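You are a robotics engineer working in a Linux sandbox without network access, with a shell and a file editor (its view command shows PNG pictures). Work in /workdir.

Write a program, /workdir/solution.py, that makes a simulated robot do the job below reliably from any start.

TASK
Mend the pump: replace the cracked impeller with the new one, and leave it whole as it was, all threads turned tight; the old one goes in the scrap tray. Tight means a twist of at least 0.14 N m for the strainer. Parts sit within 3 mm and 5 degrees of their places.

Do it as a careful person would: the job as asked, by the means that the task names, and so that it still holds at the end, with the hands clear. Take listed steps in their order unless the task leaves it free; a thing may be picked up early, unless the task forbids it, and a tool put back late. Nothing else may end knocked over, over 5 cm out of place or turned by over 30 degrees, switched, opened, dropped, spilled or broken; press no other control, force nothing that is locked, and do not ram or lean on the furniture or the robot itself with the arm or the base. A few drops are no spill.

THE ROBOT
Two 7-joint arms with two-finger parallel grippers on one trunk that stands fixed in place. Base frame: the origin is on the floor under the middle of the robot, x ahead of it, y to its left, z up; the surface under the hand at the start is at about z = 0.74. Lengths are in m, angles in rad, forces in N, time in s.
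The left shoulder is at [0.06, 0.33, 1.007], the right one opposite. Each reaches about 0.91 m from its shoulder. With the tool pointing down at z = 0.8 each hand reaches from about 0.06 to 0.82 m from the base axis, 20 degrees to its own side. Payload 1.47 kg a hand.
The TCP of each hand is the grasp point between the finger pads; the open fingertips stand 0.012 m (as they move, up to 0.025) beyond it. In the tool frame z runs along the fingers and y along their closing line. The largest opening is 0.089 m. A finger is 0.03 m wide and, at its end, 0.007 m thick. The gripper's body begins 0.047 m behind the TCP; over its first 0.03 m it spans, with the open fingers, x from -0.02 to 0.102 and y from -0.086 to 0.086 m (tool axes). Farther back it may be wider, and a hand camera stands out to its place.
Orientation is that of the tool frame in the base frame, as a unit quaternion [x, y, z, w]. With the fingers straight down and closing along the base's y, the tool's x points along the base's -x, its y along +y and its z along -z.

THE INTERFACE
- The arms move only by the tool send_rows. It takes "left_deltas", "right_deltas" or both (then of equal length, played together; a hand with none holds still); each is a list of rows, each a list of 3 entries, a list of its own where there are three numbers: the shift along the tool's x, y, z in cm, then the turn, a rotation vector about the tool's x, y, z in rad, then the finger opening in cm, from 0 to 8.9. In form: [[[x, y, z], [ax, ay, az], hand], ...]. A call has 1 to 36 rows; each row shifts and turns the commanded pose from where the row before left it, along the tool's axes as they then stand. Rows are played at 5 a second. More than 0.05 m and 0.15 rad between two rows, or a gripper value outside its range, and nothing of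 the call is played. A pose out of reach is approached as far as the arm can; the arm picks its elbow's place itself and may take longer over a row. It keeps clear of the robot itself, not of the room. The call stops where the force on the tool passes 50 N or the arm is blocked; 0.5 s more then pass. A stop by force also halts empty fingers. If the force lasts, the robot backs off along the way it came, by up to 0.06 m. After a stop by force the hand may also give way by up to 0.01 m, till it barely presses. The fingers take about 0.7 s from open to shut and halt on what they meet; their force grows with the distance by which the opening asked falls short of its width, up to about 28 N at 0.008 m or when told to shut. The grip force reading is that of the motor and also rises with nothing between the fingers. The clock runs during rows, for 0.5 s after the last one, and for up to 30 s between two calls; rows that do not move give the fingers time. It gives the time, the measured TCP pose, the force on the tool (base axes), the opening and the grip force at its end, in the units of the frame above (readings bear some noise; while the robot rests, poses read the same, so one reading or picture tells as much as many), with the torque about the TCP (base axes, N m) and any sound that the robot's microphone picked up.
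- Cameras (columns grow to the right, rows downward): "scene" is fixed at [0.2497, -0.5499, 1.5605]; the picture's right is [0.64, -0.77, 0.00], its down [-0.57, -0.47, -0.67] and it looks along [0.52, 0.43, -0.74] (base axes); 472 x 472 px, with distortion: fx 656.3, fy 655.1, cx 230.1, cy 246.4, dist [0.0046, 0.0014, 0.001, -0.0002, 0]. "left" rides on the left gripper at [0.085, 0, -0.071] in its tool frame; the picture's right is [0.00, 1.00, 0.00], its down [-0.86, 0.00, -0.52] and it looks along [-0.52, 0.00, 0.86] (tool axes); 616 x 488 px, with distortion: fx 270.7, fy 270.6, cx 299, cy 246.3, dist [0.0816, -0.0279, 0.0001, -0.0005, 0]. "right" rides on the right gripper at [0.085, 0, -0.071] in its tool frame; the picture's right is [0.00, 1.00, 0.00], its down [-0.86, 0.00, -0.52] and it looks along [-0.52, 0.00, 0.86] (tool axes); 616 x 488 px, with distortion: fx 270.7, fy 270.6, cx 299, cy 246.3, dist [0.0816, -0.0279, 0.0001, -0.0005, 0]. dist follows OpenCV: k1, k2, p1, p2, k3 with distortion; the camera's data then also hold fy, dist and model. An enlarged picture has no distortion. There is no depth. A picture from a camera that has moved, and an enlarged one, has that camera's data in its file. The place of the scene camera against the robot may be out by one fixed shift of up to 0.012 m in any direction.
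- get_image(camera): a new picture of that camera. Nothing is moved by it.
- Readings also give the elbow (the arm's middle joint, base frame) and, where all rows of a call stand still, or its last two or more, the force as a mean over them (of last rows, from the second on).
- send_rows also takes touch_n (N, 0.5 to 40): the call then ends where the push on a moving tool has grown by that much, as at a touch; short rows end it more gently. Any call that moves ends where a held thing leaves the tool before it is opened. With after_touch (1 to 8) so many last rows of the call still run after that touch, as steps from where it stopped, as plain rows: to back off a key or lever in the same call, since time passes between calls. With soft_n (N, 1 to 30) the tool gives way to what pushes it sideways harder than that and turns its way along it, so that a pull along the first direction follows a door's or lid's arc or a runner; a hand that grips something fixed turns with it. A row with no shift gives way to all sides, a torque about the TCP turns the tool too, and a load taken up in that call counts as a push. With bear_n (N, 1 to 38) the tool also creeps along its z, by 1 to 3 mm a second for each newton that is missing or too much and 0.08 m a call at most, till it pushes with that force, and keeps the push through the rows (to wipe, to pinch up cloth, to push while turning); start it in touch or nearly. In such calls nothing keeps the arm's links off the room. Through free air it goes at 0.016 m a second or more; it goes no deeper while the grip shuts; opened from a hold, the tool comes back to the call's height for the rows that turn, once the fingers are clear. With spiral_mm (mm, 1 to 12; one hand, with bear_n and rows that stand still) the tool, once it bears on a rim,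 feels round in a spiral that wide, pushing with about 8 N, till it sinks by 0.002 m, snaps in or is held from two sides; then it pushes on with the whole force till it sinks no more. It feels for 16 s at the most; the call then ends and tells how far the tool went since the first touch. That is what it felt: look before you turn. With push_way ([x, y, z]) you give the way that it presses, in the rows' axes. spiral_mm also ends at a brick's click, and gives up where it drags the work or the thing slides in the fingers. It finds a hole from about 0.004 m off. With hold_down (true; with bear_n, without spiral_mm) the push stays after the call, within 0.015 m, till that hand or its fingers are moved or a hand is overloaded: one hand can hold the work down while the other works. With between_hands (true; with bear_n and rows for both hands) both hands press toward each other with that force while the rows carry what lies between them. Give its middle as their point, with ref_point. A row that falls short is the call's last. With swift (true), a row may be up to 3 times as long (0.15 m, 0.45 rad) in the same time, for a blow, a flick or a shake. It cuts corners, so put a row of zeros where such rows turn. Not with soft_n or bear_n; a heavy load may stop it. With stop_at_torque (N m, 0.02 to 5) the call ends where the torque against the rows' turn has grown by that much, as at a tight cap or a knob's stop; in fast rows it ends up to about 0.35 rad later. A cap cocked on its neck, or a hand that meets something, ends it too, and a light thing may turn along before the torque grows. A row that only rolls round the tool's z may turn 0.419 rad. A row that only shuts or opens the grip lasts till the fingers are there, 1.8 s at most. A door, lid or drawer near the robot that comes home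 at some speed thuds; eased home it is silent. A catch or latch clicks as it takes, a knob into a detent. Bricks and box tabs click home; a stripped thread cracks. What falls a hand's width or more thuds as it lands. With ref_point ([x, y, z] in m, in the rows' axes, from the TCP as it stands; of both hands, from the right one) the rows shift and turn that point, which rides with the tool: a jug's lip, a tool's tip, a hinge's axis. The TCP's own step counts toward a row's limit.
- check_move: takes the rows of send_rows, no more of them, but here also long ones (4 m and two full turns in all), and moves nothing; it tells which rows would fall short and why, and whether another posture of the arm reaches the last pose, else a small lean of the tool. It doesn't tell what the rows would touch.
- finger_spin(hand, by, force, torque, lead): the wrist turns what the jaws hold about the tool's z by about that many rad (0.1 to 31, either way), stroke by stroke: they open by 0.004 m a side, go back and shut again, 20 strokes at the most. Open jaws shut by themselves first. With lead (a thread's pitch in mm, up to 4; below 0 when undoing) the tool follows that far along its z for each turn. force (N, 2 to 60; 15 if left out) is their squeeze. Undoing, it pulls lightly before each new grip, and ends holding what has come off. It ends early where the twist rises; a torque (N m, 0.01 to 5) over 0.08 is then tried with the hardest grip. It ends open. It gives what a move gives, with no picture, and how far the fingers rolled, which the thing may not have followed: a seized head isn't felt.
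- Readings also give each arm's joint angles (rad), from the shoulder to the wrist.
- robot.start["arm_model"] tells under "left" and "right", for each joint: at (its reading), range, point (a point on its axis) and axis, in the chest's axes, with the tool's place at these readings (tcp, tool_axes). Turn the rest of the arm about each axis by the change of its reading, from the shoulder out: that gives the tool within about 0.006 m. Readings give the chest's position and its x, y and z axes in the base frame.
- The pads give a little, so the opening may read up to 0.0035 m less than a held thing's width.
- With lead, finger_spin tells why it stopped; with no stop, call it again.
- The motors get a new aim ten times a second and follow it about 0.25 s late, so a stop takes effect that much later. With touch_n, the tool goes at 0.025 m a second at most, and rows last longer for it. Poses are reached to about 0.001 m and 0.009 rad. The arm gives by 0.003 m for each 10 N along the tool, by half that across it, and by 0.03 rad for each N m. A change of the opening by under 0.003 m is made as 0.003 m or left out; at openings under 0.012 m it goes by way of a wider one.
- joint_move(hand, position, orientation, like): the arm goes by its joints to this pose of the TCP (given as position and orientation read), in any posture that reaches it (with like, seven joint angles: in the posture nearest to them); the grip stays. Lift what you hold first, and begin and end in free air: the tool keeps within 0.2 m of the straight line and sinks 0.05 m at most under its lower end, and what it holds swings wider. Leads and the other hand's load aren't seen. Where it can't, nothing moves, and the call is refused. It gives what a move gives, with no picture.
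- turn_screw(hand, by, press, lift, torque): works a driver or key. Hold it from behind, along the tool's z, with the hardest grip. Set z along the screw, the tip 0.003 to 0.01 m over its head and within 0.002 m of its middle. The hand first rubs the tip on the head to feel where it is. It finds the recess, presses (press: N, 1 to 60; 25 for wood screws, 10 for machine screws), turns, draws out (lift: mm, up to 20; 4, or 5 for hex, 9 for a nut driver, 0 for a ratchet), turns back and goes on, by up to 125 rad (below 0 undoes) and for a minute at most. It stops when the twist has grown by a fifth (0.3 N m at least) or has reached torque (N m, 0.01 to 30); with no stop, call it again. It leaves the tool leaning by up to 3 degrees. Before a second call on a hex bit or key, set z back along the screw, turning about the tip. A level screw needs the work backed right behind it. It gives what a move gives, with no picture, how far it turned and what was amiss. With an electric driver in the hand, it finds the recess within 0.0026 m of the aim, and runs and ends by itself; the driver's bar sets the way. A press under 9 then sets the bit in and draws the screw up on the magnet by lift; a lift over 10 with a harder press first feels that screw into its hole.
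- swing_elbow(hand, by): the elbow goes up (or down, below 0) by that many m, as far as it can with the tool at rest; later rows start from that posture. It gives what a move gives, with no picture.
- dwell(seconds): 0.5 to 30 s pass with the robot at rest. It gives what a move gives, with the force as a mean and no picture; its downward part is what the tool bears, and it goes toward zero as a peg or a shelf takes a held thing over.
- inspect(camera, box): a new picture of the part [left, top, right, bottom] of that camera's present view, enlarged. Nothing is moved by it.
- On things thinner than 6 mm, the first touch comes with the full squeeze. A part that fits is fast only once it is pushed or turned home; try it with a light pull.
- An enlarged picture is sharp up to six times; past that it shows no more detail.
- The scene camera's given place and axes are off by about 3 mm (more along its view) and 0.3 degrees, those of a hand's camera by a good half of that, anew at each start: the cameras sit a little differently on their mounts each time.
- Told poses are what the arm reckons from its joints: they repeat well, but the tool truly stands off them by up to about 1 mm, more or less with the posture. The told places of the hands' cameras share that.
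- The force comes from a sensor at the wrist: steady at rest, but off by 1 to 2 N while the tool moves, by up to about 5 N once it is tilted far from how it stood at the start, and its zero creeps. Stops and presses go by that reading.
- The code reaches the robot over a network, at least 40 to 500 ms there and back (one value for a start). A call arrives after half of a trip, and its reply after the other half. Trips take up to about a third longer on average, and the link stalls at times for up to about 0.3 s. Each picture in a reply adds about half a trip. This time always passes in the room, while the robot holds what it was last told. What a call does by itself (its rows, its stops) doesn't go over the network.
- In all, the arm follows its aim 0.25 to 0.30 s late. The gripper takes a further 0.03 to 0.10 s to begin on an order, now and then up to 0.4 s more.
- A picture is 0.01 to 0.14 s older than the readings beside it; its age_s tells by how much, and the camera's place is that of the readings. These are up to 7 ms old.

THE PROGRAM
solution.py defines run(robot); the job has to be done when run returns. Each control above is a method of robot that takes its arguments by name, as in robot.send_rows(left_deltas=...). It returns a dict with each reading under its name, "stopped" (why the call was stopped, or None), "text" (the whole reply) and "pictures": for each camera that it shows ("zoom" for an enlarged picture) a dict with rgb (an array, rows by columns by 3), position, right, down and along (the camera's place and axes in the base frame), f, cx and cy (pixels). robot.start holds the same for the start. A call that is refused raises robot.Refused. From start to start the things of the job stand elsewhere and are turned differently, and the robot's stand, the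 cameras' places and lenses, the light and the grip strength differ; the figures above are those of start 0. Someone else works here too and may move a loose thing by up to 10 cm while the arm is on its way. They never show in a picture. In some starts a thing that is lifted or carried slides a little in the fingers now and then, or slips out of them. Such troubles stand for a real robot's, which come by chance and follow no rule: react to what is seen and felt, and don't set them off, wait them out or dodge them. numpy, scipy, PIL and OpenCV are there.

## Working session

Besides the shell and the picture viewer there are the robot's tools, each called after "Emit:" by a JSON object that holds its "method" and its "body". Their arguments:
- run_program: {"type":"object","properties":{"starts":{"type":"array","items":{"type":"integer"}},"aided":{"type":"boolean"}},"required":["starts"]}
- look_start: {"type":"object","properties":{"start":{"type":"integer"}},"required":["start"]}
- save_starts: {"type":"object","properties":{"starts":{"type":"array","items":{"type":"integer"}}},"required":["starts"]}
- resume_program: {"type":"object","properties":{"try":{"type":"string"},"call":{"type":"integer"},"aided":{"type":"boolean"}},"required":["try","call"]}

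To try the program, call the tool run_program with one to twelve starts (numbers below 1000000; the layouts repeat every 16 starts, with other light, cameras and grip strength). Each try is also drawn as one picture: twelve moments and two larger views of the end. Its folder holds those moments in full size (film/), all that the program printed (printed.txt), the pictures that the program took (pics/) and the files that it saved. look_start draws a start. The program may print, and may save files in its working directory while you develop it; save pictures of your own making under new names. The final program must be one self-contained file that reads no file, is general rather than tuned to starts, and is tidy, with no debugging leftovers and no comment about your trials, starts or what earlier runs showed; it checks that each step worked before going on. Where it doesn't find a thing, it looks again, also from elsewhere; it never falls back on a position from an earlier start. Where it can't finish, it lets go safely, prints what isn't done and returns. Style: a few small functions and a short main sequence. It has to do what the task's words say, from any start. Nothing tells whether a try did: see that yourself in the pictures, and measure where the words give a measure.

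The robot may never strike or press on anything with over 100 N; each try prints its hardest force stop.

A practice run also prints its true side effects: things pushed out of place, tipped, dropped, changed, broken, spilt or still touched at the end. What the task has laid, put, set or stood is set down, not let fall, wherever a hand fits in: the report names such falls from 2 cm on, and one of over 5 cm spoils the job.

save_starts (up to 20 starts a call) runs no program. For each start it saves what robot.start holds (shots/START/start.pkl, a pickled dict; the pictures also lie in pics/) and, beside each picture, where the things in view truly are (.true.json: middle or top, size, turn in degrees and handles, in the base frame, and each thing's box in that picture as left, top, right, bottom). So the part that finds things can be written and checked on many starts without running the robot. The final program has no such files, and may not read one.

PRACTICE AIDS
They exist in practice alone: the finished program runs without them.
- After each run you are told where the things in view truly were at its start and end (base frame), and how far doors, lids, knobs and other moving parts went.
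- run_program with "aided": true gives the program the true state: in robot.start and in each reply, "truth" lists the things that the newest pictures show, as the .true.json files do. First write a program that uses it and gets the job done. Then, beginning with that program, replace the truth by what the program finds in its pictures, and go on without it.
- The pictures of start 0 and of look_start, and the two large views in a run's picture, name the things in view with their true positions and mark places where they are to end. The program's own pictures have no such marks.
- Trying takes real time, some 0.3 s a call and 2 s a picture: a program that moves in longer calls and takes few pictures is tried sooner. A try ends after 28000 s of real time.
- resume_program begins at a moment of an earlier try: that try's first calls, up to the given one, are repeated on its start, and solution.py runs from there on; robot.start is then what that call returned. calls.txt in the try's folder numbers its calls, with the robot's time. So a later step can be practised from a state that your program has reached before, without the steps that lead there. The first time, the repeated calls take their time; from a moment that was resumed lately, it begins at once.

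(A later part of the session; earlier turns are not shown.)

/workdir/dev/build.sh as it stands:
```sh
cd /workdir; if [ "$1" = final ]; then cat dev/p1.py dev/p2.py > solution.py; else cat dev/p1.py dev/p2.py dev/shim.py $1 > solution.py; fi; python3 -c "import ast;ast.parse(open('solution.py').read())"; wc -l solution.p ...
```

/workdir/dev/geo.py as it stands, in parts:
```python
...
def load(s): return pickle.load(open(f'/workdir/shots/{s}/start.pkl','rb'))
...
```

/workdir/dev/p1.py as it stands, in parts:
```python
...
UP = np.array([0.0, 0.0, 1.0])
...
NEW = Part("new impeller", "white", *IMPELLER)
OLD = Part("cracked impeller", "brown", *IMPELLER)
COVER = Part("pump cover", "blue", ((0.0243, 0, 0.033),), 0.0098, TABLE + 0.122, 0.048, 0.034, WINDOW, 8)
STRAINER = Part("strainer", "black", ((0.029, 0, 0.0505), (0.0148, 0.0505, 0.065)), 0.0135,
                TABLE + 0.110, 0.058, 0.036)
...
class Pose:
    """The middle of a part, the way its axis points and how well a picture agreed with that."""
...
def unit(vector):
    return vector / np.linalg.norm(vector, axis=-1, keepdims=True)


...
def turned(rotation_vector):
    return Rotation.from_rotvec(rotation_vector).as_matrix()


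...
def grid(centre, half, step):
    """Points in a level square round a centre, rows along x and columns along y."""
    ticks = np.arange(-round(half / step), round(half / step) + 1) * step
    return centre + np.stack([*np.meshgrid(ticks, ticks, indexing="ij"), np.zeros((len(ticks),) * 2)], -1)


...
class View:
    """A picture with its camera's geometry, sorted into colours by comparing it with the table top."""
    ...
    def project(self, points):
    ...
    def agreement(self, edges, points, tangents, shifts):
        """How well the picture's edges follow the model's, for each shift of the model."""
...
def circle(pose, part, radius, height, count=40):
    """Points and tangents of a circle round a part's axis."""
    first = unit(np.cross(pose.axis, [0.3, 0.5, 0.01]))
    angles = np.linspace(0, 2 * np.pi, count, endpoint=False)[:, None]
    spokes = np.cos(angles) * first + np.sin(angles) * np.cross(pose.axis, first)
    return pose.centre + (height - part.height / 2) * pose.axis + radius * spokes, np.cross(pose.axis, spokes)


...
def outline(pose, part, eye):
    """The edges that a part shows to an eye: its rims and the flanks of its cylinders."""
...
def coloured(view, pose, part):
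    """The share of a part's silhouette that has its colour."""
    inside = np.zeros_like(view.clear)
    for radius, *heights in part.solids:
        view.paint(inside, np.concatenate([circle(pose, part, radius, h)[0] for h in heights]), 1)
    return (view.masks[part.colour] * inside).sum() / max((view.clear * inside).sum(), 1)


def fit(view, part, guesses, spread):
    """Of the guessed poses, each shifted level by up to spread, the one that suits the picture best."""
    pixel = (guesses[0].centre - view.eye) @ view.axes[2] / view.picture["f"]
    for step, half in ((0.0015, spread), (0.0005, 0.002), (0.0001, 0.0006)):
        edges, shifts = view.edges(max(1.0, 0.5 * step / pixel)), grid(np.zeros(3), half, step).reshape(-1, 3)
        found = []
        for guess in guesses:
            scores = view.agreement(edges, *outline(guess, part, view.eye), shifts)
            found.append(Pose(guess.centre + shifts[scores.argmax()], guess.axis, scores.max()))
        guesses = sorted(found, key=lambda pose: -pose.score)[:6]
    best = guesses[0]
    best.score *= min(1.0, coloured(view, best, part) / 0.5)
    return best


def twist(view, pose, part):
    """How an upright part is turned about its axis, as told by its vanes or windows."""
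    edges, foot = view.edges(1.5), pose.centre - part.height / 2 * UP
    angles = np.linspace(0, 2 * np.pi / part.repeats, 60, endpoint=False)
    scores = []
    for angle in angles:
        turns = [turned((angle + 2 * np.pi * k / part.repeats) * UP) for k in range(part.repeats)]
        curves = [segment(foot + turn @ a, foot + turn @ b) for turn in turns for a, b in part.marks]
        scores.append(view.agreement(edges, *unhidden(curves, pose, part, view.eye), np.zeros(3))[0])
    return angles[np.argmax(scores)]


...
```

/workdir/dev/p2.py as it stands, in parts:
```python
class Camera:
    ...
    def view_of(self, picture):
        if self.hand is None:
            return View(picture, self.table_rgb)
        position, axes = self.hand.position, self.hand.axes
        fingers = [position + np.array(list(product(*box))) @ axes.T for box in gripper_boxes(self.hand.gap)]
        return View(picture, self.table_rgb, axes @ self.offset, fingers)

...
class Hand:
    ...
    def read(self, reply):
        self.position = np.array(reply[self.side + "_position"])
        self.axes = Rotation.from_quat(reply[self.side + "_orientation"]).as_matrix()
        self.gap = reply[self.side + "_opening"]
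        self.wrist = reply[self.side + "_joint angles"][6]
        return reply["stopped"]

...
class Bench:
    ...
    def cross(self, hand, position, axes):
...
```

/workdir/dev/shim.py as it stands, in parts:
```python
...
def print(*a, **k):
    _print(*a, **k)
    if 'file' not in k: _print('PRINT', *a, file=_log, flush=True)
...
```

View /workdir/dev/m.png

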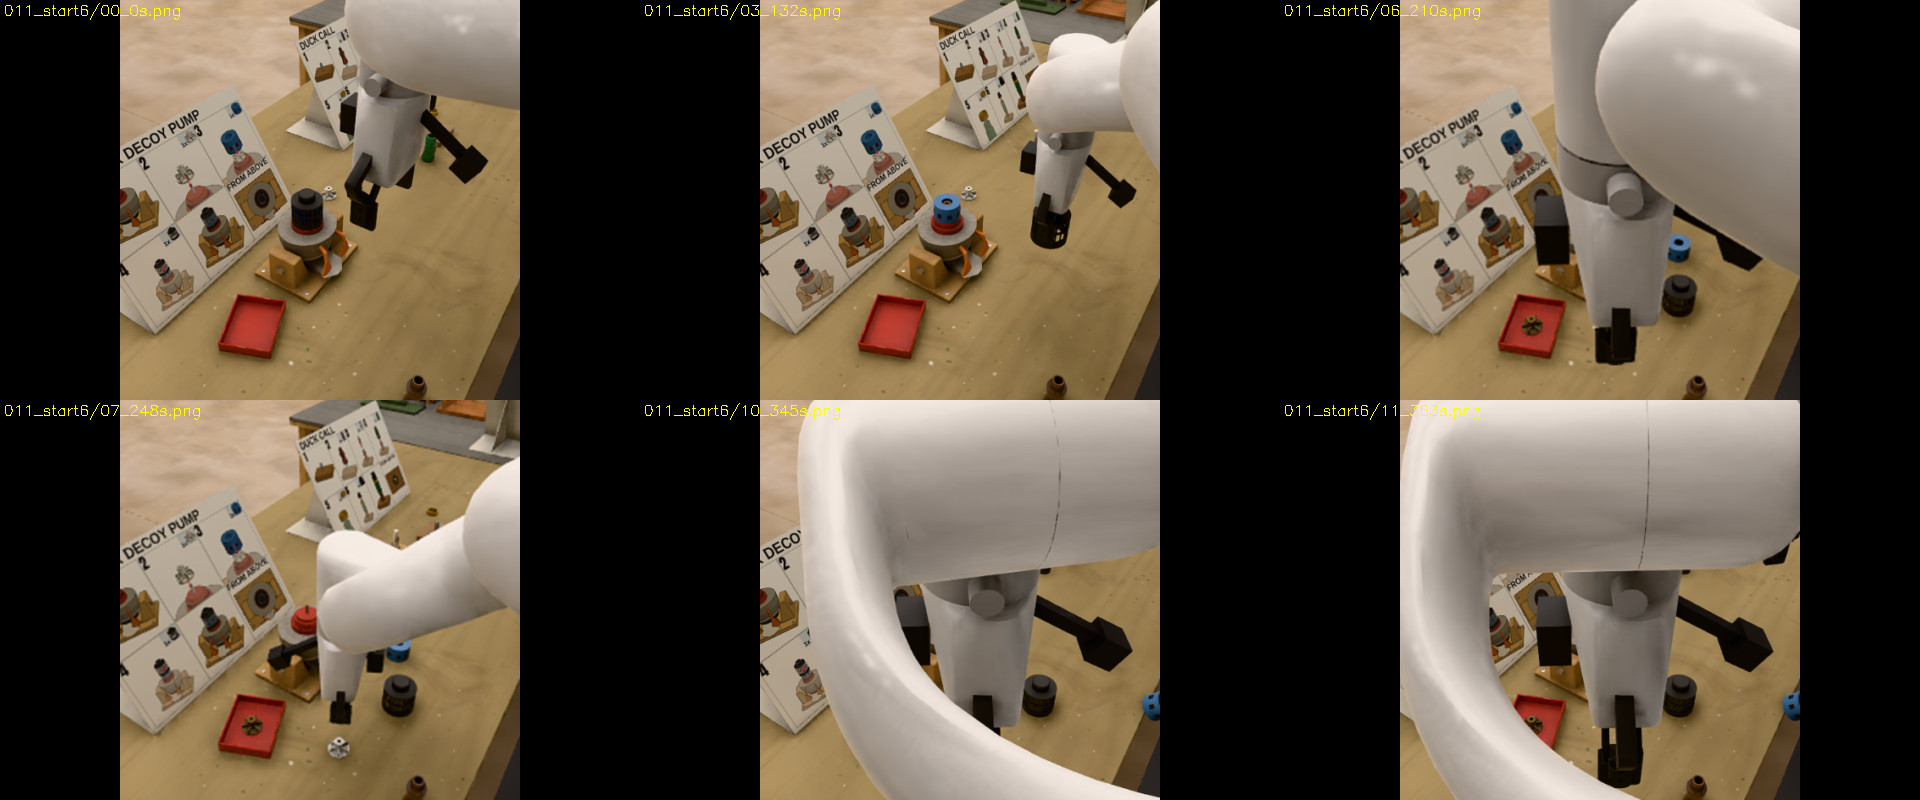

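```bash
cd /workdir && cp dev/p1.py dev/p1_v1.py && cp dev/p2.py dev/p2_v1.py && python3 - <<'E'
s=open('dev/p1.py').read()
old=s[s.index('def fit(view'):s.index('def twist(')]
new='''def refine(view, edges, part, pose, step):
    """The pose nearby, in all five of its freedoms, that agrees best with the edges."""
    points, tangents = outline(pose, part, view.eye)
    sight = unit(pose.centre - view.eye)
    first = unit(np.cross(pose.axis, [0.3, 0.5, 0.01]))
    shifts = step * np.array([view.axes[0], view.axes[1], 3 * sight])
    turns = step / 0.015 * np.array([first, np.cross(pose.axis, first)])

    def cost(change):
        turn = turned(change[3:] @ turns)
        moved = pose.centre + (points - pose.centre) @ turn.T
        return 0.002 * np.abs(change[2:]).sum() - view.agreement(edges, moved, tangents @ turn.T, change[:3] @ shifts)[0]

    simplex = np.vstack([np.zeros(5), np.eye(5)])
    best = optimize.minimize(cost, simplex[0], method="Nelder-Mead",
                             options={"initial_simplex": simplex, "xatol": 0.1, "fatol": 0.002, "maxfev": 250})
    return Pose(pose.centre + best.x[:3] @ shifts, turned(best.x[3:] @ turns) @ pose.axis, -best.fun)


def fit(view, part, guesses, spread):
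    """Of the guessed poses, each shifted level by up to spread and refined, the one that suits the picture best."""
    pixel = (guesses[0].centre - view.eye) @ view.axes[2] / view.picture["f"]
    edges, shifts = view.edges(max(1.0, 0.001 / pixel)), grid(np.zeros(3), spread, 0.002).reshape(-1, 3)
    found = []
    for guess in guesses:
        scores = view.agreement(edges, *outline(guess, part, view.eye), shifts)
        found.append(Pose(guess.centre + shifts[scores.argmax()], guess.axis, scores.max()))
    for step, count in ((0.001, 8), (0.0005, 3), (0.00025, 2)):
        edges = view.edges(max(1.0, step / pixel))
        found = [refine(view, edges, part, pose, step) for pose in sorted(found, key=lambda pose: -pose.score)[:count]]
    for pose in found:
        pose.score *= min(1.0, coloured(view, pose, part) / 0.5)
    return max(found, key=lambda pose: pose.score)


'''
s=s.replace(old,new)
open('dev/p1.py','w').write(s)
E
cat > dev/off.py <<'E'
import pickle,glob,sys,time,numpy as np,cv2
exec(open('/workdir/dev/p1.py').read())
np.set_printoptions(precision=1,suppress=True,linewidth=200)
PARTS={p.name:p for p in (NEW,OLD,COVER,STRAINER)}
def loadfit(f):
    d=pickle.load(open(f,'rb')); v=View(d['picture'],d['table'],d['eye']-np.array(d['picture']['position']))
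    c=np.unpackbits(d['clear'])[:v.clear.size].reshape(v.clear.shape).astype(np.float32); v.clear=c
    v.masks={k:m*c for k,m in v.masks.items()}
    return d,v,PARTS[d['part']]
def ov(v,p,part,txt=''):
    im=np.ascontiguousarray(v.picture['rgb'][:,:,::-1]).copy()
    for u in v.project(outline(p,part,v.eye)[0]): cv2.circle(im,tuple(np.clip(u,-999,2000).round().astype(int)),1,(0,255,0),-1)
    cv2.putText(im,f"{txt} {p.score:.2f}",(5,40),0,0.8,(0,255,255),2); return im
E
cat > dev/t3.py <<'E'
exec(open('/workdir/dev/off.py').read())
for run in sys.argv[1:]:
    print(run)
    for f in sorted(glob.glob(run+'/fit*.pkl'))[:22]:
        d,v,part=loadfit(f); t=d['truth']
        if not t or np.linalg.norm(d['found'][0]-t['centre'])>0.02: continue
        t0=time.time(); p=fit(v,part,[Pose(*d['guesses'][0])],0.025)
        true=np.array(t['centre'],float); true[2]=t['foot_top_z'][0]+part.height/2
        e=(p.centre-true); s=unit(p.centre-v.eye)
        print(f[-9:-4],part.name[:8],f"dist={np.linalg.norm(p.centre-v.eye):.2f} score {d['found'][2]:.2f}->{p.score:.2f} tilt={np.degrees(np.arccos(p.axis[2])):.1f}",'err',e*1e3,'cam',v.axes@e*1e3,f"{time.time()-t0:.1f}s")
E
python3 dev/t3.py runs/011_start13 runs/012_start24 runs/010_start0
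```

```text
runs/011_start13
fit01 strainer dist=0.93 score 0.66->0.67 tilt=4.3 err [3.2 3.2 4.2] cam [-4.3 -2.7 -3.6] 0.2s
fit02 strainer dist=0.17 score 0.42->0.49 tilt=1.0 err [ 0.8  1.  -3.1] cam [-0.1 -0.5  3.3] 0.2s
fit03 strainer dist=0.17 score 0.41->0.50 tilt=0.1 err [ 0.3  0.3 -2. ] cam [-0.1 -0.7  1.9] 0.2s
fit04 strainer dist=0.17 score 0.42->0.51 tilt=1.9 err [-2.   0.3 -3.5] cam [-2.  -1.2  3.3] 0.2s
fit05 strainer dist=0.17 score 0.48->0.56 tilt=0.3 err [ 2.1  1.9 -2. ] cam [0.9 1.2 3.1] 0.2s
fit06 strainer dist=0.17 score 0.41->0.54 tilt=0.5 err [ 2.3  1.5 -2.7] cam [1.1 0.8 3.6] 0.2s
fit07 pump cov dist=0.16 score 0.52->0.88 tilt=0.4 err [ 2.7  2.3 -3.2] cam [1.  1.2 4.5] 0.2s
fit08 pump cov dist=0.16 score 0.50->0.88 tilt=0.2 err [ 3.8  2.  -3.3] cam [1.7 1.7 4.9] 0.2s
fit09 cracked  dist=0.15 score 0.46->0.62 tilt=0.4 err [ 3.2  2.5 -4. ] cam [0.9 1.3 5.5] 0.2s
fit10 cracked  dist=0.15 score 0.51->0.72 tilt=1.2 err [ 2.   4.2 -4. ] cam [1.7 1.6 5.7] 0.2s
fit11 new impe dist=0.61 score 0.79->0.80 tilt=0.4 err [-1.9 -0.8 -1.1] cam [-1.7 -1.4  0.4] 0.1s
fit12 new impe dist=0.15 score 0.52->0.76 tilt=0.2 err [-0.9 -4.3 -4.1] cam [-0.8  1.5  5.8] 0.2s
fit13 new impe dist=0.15 score 0.45->0.65 tilt=1.2 err [ 3.6  2.  -4.4] cam [1.3 1.  5.8] 0.2s
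fit14 new impe dist=0.16 score 0.41->0.69 tilt=0.4 err [ 3.3  3.2 -4.3] cam [1.5 1.5 5.9] 0.2s
fit15 new impe dist=0.15 score 0.45->0.66 tilt=1.3 err [ 3.   2.2 -3.7] cam [0.9 1.1 5. ] 0.2s
fit16 new impe dist=0.16 score 0.40->0.72 tilt=0.7 err [ 3.3  2.5 -4.3] cam [1.  1.3 5.7] 0.2s
fit17 new impe dist=0.15 score 0.45->0.67 tilt=1.1 err [ 3.3  3.1 -4. ] cam [1.2 1.6 5.7] 0.2s
fit18 pump cov dist=0.15 score 0.52->0.88 tilt=0.4 err [ 3.4  1.8 -3.2] cam [1.5 1.4 4.6] 0.1s
fit19 pump cov dist=0.15 score 0.49->0.87 tilt=0.4 err [ 1.9  3.9 -3.2] cam [1.1 1.9 4.9] 0.1s
fit20 strainer dist=0.17 score 0.38->0.53 tilt=1.9 err [-0.3  4.2 -2.7] cam [1.1 2.  4.4] 0.2s
fit21 strainer dist=0.16 score 0.47->0.50 tilt=0.9 err [ 2.4  2.6 -3.1] cam [0.8 1.3 4.4] 0.2s
fit22 strainer dist=0.18 score 0.41->0.55 tilt=0.5 err [ 2.8 -0.  -3.1] cam [0.5 0.6 4. ] 0.2s
runs/012_start24
fit01 strainer dist=0.82 score 0.62->0.60 tilt=1.6 err [-5.4  3.2 -2. ] cam [-6.3  2.1  0.4] 0.1s
fit02 strainer dist=0.17 score 0.45->0.53 tilt=0.2 err [-0.5  2.4 -1.6] cam [ 0.5 -2.9  0.2] 0.2s
fit03 strainer dist=0.17 score 0.44->0.54 tilt=0.6 err [-0.4  2.8 -1.1] cam [ 0.7 -2.9 -0.5] 0.1s
fit04 strainer dist=0.16 score 0.37->0.51 tilt=1.6 err [-0.7 -3.  -1.6] cam [ 1.9 -3.   0.1] 0.1s
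fit05 strainer dist=0.17 score 0.44->0.54 tilt=0.1 err [ 0.  -0.2 -1.2] cam [-0.1 -0.6  1.1] 0.2s
fit06 strainer dist=0.17 score 0.39->0.51 tilt=1.6 err [ 0.5 -0.8 -2.4] cam [-0.6 -0.6  2.4] 0.2s
fit07 pump cov dist=0.15 score 0.71->0.89 tilt=0.3 err [ 1.2 -0.7 -2.3] cam [-0.   0.   2.7] 0.1s
fit08 pump cov dist=0.15 score 0.68->0.88 tilt=0.4 err [ 0.5 -0.3 -2.4] cam [ 0.  -0.7  2.4] 0.1s
fit09 cracked  dist=0.15 score 0.55->0.69 tilt=0.6 err [ 1.  -0.6 -2. ] cam [-0.  -0.1  2.3] 0.1s
fit10 cracked  dist=0.15 score 0.58->0.75 tilt=0.9 err [ 2.  -0.3 -2.7] cam [0.1 0.1 3.4] 0.2s
fit11 new impe dist=0.92 score 0.77->0.78 tilt=1.1 err [-7.2  2.1 -0.3] cam [-6.9  1.8 -2.2] 0.1s
fit12 new impe dist=0.15 score 0.53->0.74 tilt=0.8 err [-2.1  1.7 -3.4] cam [0.5 0.5 4.3] 0.2s
fit13 new impe dist=0.15 score 0.51->0.73 tilt=1.1 err [-2.3  2.  -4. ] cam [0.6 0.5 5. ] 0.2s
fit14 new impe dist=0.15 score 0.49->0.67 tilt=0.4 err [ 1.  -0.5 -2.8] cam [-0.  -0.5  3. ] 0.2s
fit15 pump cov dist=0.15 score 0.68->0.87 tilt=0.5 err [ 0.4  0.3 -2.3] cam [ 0.4 -1.   2.1] 0.2s
fit16 pump cov dist=0.15 score 0.67->0.87 tilt=0.4 err [ 0.9  0.  -2.2] cam [ 0.3 -0.4  2.3] 0.1s
fit17 strainer dist=0.17 score 0.41->0.54 tilt=0.1 err [-0.1 -0.1 -1.3] cam [-0.1 -0.7  1.1] 0.2s
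fit18 strainer dist=0.16 score 0.45->0.55 tilt=1.2 err [ 0.3 -0.3 -1.5] cam [-0.1 -0.4  1.5] 0.2s
fit19 strainer dist=0.17 score 0.42->0.45 tilt=4.0 err [-2.9 -0.9  2.5] cam [ 0.9 -1.2 -3.7] 0.2s
fit20 strainer dist=0.16 score 0.42->0.49 tilt=2.9 err [-1.2 -0.6 -1. ] cam [0.1 0.6 1.6] 0.2s
fit21 strainer dist=0.16 score 0.43->0.50 tilt=2.9 err [-1.2 -0.4 -1.1] cam [-0.1  0.5  1.6] 0.2s
fit22 strainer dist=0.16 score 0.43->0.49 tilt=2.6 err [-0.8 -0.2 -1. ] cam [-0.1  0.2  1.3] 0.2s
runs/010_start0
fit01 strainer dist=0.90 score 0.61->0.61 tilt=0.2 err [ 6.5 -6.6  0.5] cam [ 9.3 -1.   0.2] 0.1s
fit02 strainer dist=0.16 score 0.49->0.49 tilt=0.1 err [ 2.  -0.2  0. ] cam [1.9 0.6 0.4] 0.2s
fit03 strainer dist=0.17 score 0.50->0.51 tilt=1.0 err [ 1.9 -0.5 -0.4] cam [1.7 0.7 0.9] 0.2s
fit04 strainer dist=0.17 score 0.47->0.46 tilt=1.7 err [ 0.1 -1.2 -0.6] cam [ 0.3 -1.3 -0.1] 0.1s
fit05 strainer dist=0.17 score 0.50->0.51 tilt=0.5 err [ 0.8 -0.6  0.4] cam [-0.   1.1  0.2] 0.2s
fit06 strainer dist=0.17 score 0.54->0.53 tilt=1.4 err [ 1.7 -0.2  0. ] cam [0.7 1.4 0.8] 0.2s
fit07 pump cov dist=0.15 score 0.89->0.89 tilt=0.1 err [ 1.6 -1.5 -0.3] cam [-0.3  1.6  1.4] 0.1s
fit08 pump cov dist=0.15 score 0.89->0.89 tilt=0.0 err [ 1.8 -0.9 -0.2] cam [0.4 1.6 1.2] 0.2s
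fit09 cracked  dist=0.15 score 0.66->0.67 tilt=0.9 err [ 1.9 -1.6 -0.8] cam [-0.2  1.7  1.9] 0.2s
fit10 cracked  dist=0.15 score 0.70->0.70 tilt=0.8 err [ 2.7 -0.8 -1.1] cam [0.1 1.8 2.3] 0.2s
fit11 new impe dist=0.93 score 0.76->0.76 tilt=0.4 err [ 6.5 -5.5 -0.5] cam [ 8.4 -0.8  1.4] 0.2s
fit13 new impe dist=0.15 score 0.79->0.79 tilt=0.3 err [ 0.6 -0.5 -0.8] cam [-0.6 -0.7  0.4] 0.2s
fit14 new impe dist=0.15 score 0.74->0.73 tilt=0.7 err [ 1.7 -1.4 -1.1] cam [0.5 1.2 2.1] 0.2s
fit15 new impe dist=0.15 score 0.73->0.75 tilt=1.1 err [ 2.  -1.7 -0.9] cam [1.3 1.4 2. ] 0.2s
fit16 pump cov dist=0.15 score 0.87->0.87 tilt=0.3 err [ 1.2 -0.9 -0.1] cam [ 0.5 -1.2 -0.6] 0.2s
fit17 pump cov dist=0.15 score 0.84->0.84 tilt=0.3 err [ 1.8 -1.2 -0.6] cam [0.9 1.4 1.5] 0.2s
fit18 strainer dist=0.16 score 0.55->0.56 tilt=0.4 err [ 1.2 -0.2  0.9] cam [ 0.3  1.5 -0.2] 0.2s
fit19 strainer dist=0.16 score 0.47->0.48 tilt=0.2 err [ 1.1 -0.8  0.4] cam [0.2 1.3 0.4] 0.2s
fit20 strainer dist=0.17 score 0.49->0.43 tilt=1.5 err [ 1.7 -1.6  0.7] cam [-1.9 -0.7 -1.2] 0.2s
```

```bash
cd /workdir && cat > dev/t4.py <<'E'
exec(open('/workdir/dev/off.py').read())
ims=[]
for f in ['runs/012_start24/fit19.pkl','runs/010_start0/fit18.pkl','runs/011_start4/fit06.pkl','runs/011_start7/fit01.pkl']:
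    d,v,part=loadfit(f); p=fit(v,part,[Pose(*d['guesses'][0])],0.025)
    v.picture['rgb']=np.uint8(255*(v.picture['rgb']/255.)**0.5)
    im=cv2.resize(v.picture['rgb'][:,:,::-1],None,fx=1.5,fy=1.5,interpolation=cv2.INTER_CUBIC)
    for u in v.project(outline(p,part,v.eye)[0]): cv2.circle(im,tuple((u*1.5+0.25).round().astype(int)),1,(0,255,0),-1)
    c=np.zeros((732,924,3),np.uint8); c[:im.shape[0],:im.shape[1]]=im[:732,:924]; ims.append(c)
cv2.imwrite('dev/m.png',np.vstack([np.hstack(ims[:2]),np.hstack(ims[2:])]))
E
python3 dev/t4.py
```

```text
(no output)
```

View /workdir/dev/m.png

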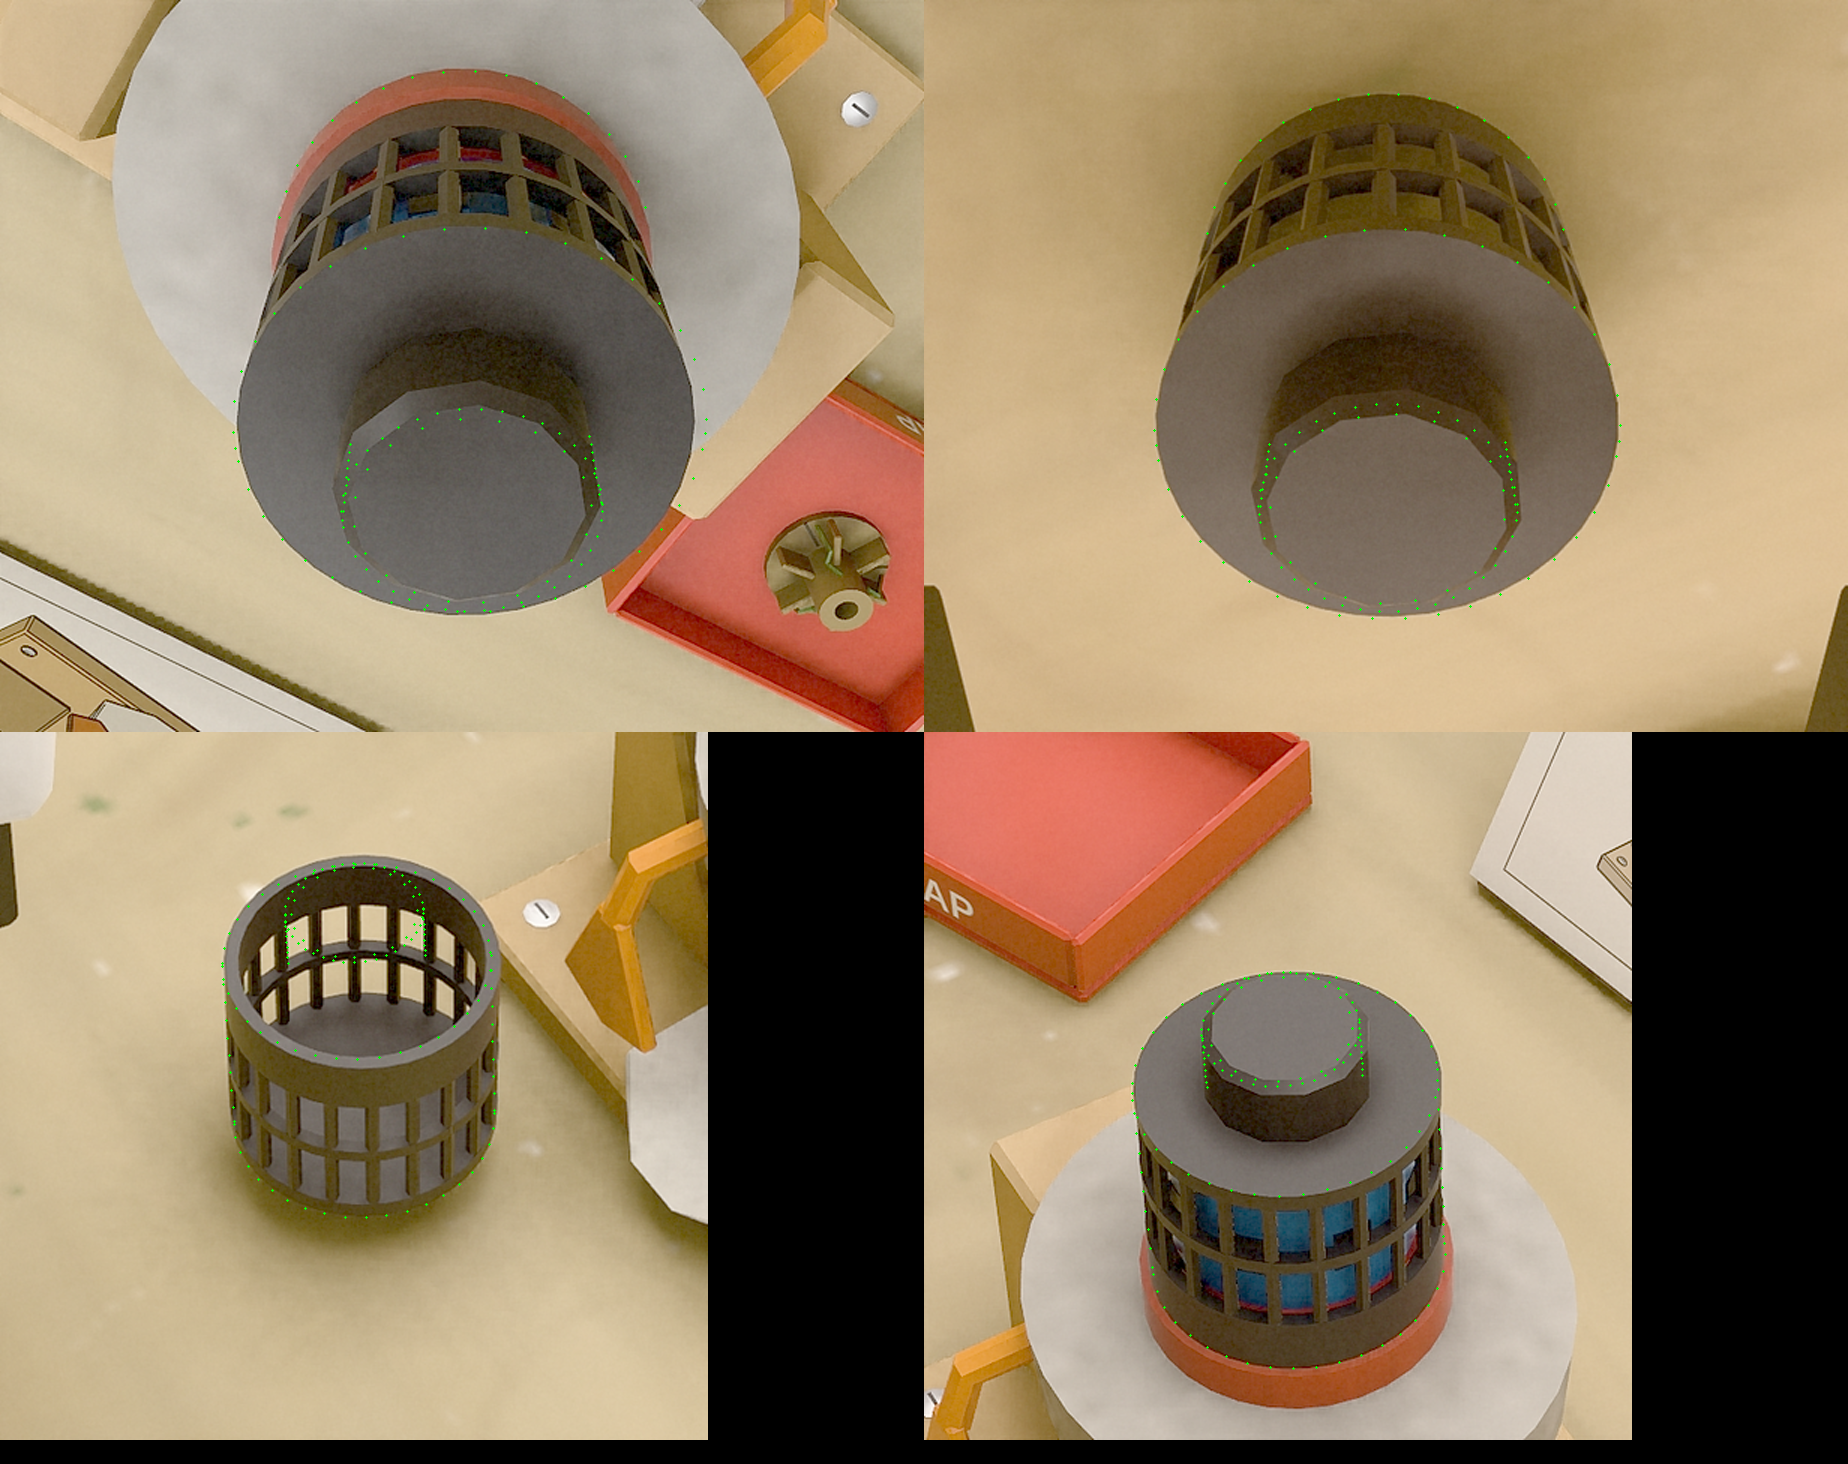

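```bash
cd /workdir && cat > dev/t5.py <<'E'
exec(open('/workdir/dev/off.py').read())
import collections
from scipy import ndimage as ni
acc=collections.defaultdict(list); along=collections.defaultdict(dict)
R=np.arange(0.002,0.0315,0.00025)
fs=sorted(glob.glob('runs/01[012]_start*/fit*.pkl'))[::2]
for f in fs:
    d,v,part=loadfit(f); t=d['truth']
    if not t or t['tilt']>2 or np.linalg.norm(d['found'][0]-t['centre'])>0.008 or np.linalg.norm(d['found'][0]-v.eye)>0.25: continue
    key=part.name if part.width>0.02 else 'imp'
    if len(acc[key])>=40: continue
    g=Pose(*d['guesses'][0]); p=fit(v,part,[Pose(g.centre+z*UP,UP) for z in(-.004,0,.004)],0.02)
    if p.axis[2]<np.cos(0.03): continue
    H=np.arange(-0.002,part.height+0.003,0.00025); e=v.edges(1.0); m=np.zeros((len(R),len(H)))
    # only the half facing the eye for side rims, whole circle otherwise
    for i,r in enumerate(R):
        pts,tan=circle(p,part,r,0,60); near=(pts-p.centre)[:,:2]@(v.eye-p.centre)[:2]>-0.0
        m[i]=v.agreement(e,pts[near],tan[near],H[:,None]*p.axis)*0.5+0.5*v.agreement(e,pts[~near],tan[~near],H[:,None]*p.axis)
    acc[key].append(m)
for k,ms in acc.items():
    m=np.mean(ms,0); H=-0.002+0.00025*np.arange(m.shape[1])
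    pk=np.argwhere((m==ni.maximum_filter(m,5))&(m>0.1))
    print(k,len(ms),sorted([(round(m[i,j],2),round(R[i]*1e3,2),round(H[j]*1e3,2)) for i,j in pk],reverse=True)[:12])
E
python3 dev/t5.py | sed 's/np.float64//g'
```

```text
strainer 40 [((0.8), (29.0), (50.25)), ((0.49), (13.5), (65.25)), ((0.45), (15.5), (63.25)), ((0.39), (29.0), (0.5)), ((0.31), (29.25), (32.0)), ((0.31), (29.0), (31.25)), ((0.31), (29.0), (13.0)), ((0.3), (29.25), (14.0)), ((0.29), (29.0), (28.75)), ((0.27), (30.75), (0.0)), ((0.27), (25.5), (54.5)), ((0.26), (30.5), (-1.25))]
pump cover 40 [((0.93), (10.0), (33.0)), ((0.87), (24.25), (33.0)), ((0.78), (9.25), (31.25)), ((0.56), (7.5), (29.25)), ((0.41), (24.5), (0.75)), ((0.35), (3.25), (29.0)), ((0.33), (5.5), (26.0)), ((0.3), (25.0), (11.0)), ((0.29), (27.25), (8.0)), ((0.27), (28.0), (28.75)), ((0.27), (24.5), (9.0)), ((0.25), (24.25), (20.25))]
imp 40 [((0.88), (3.25), (23.0)), ((0.7), (7.5), (23.0)), ((0.59), (18.25), (3.0)), ((0.5), (18.75), (1.75)), ((0.35), (5.5), (20.0)), ((0.32), (5.5), (25.75)), ((0.27), (21.0), (6.25)), ((0.22), (7.75), (17.25)), ((0.2), (22.0), (10.5)), ((0.2), (7.75), (12.5)), ((0.2), (2.25), (15.5)), ((0.18), (23.0), (10.0))]
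```

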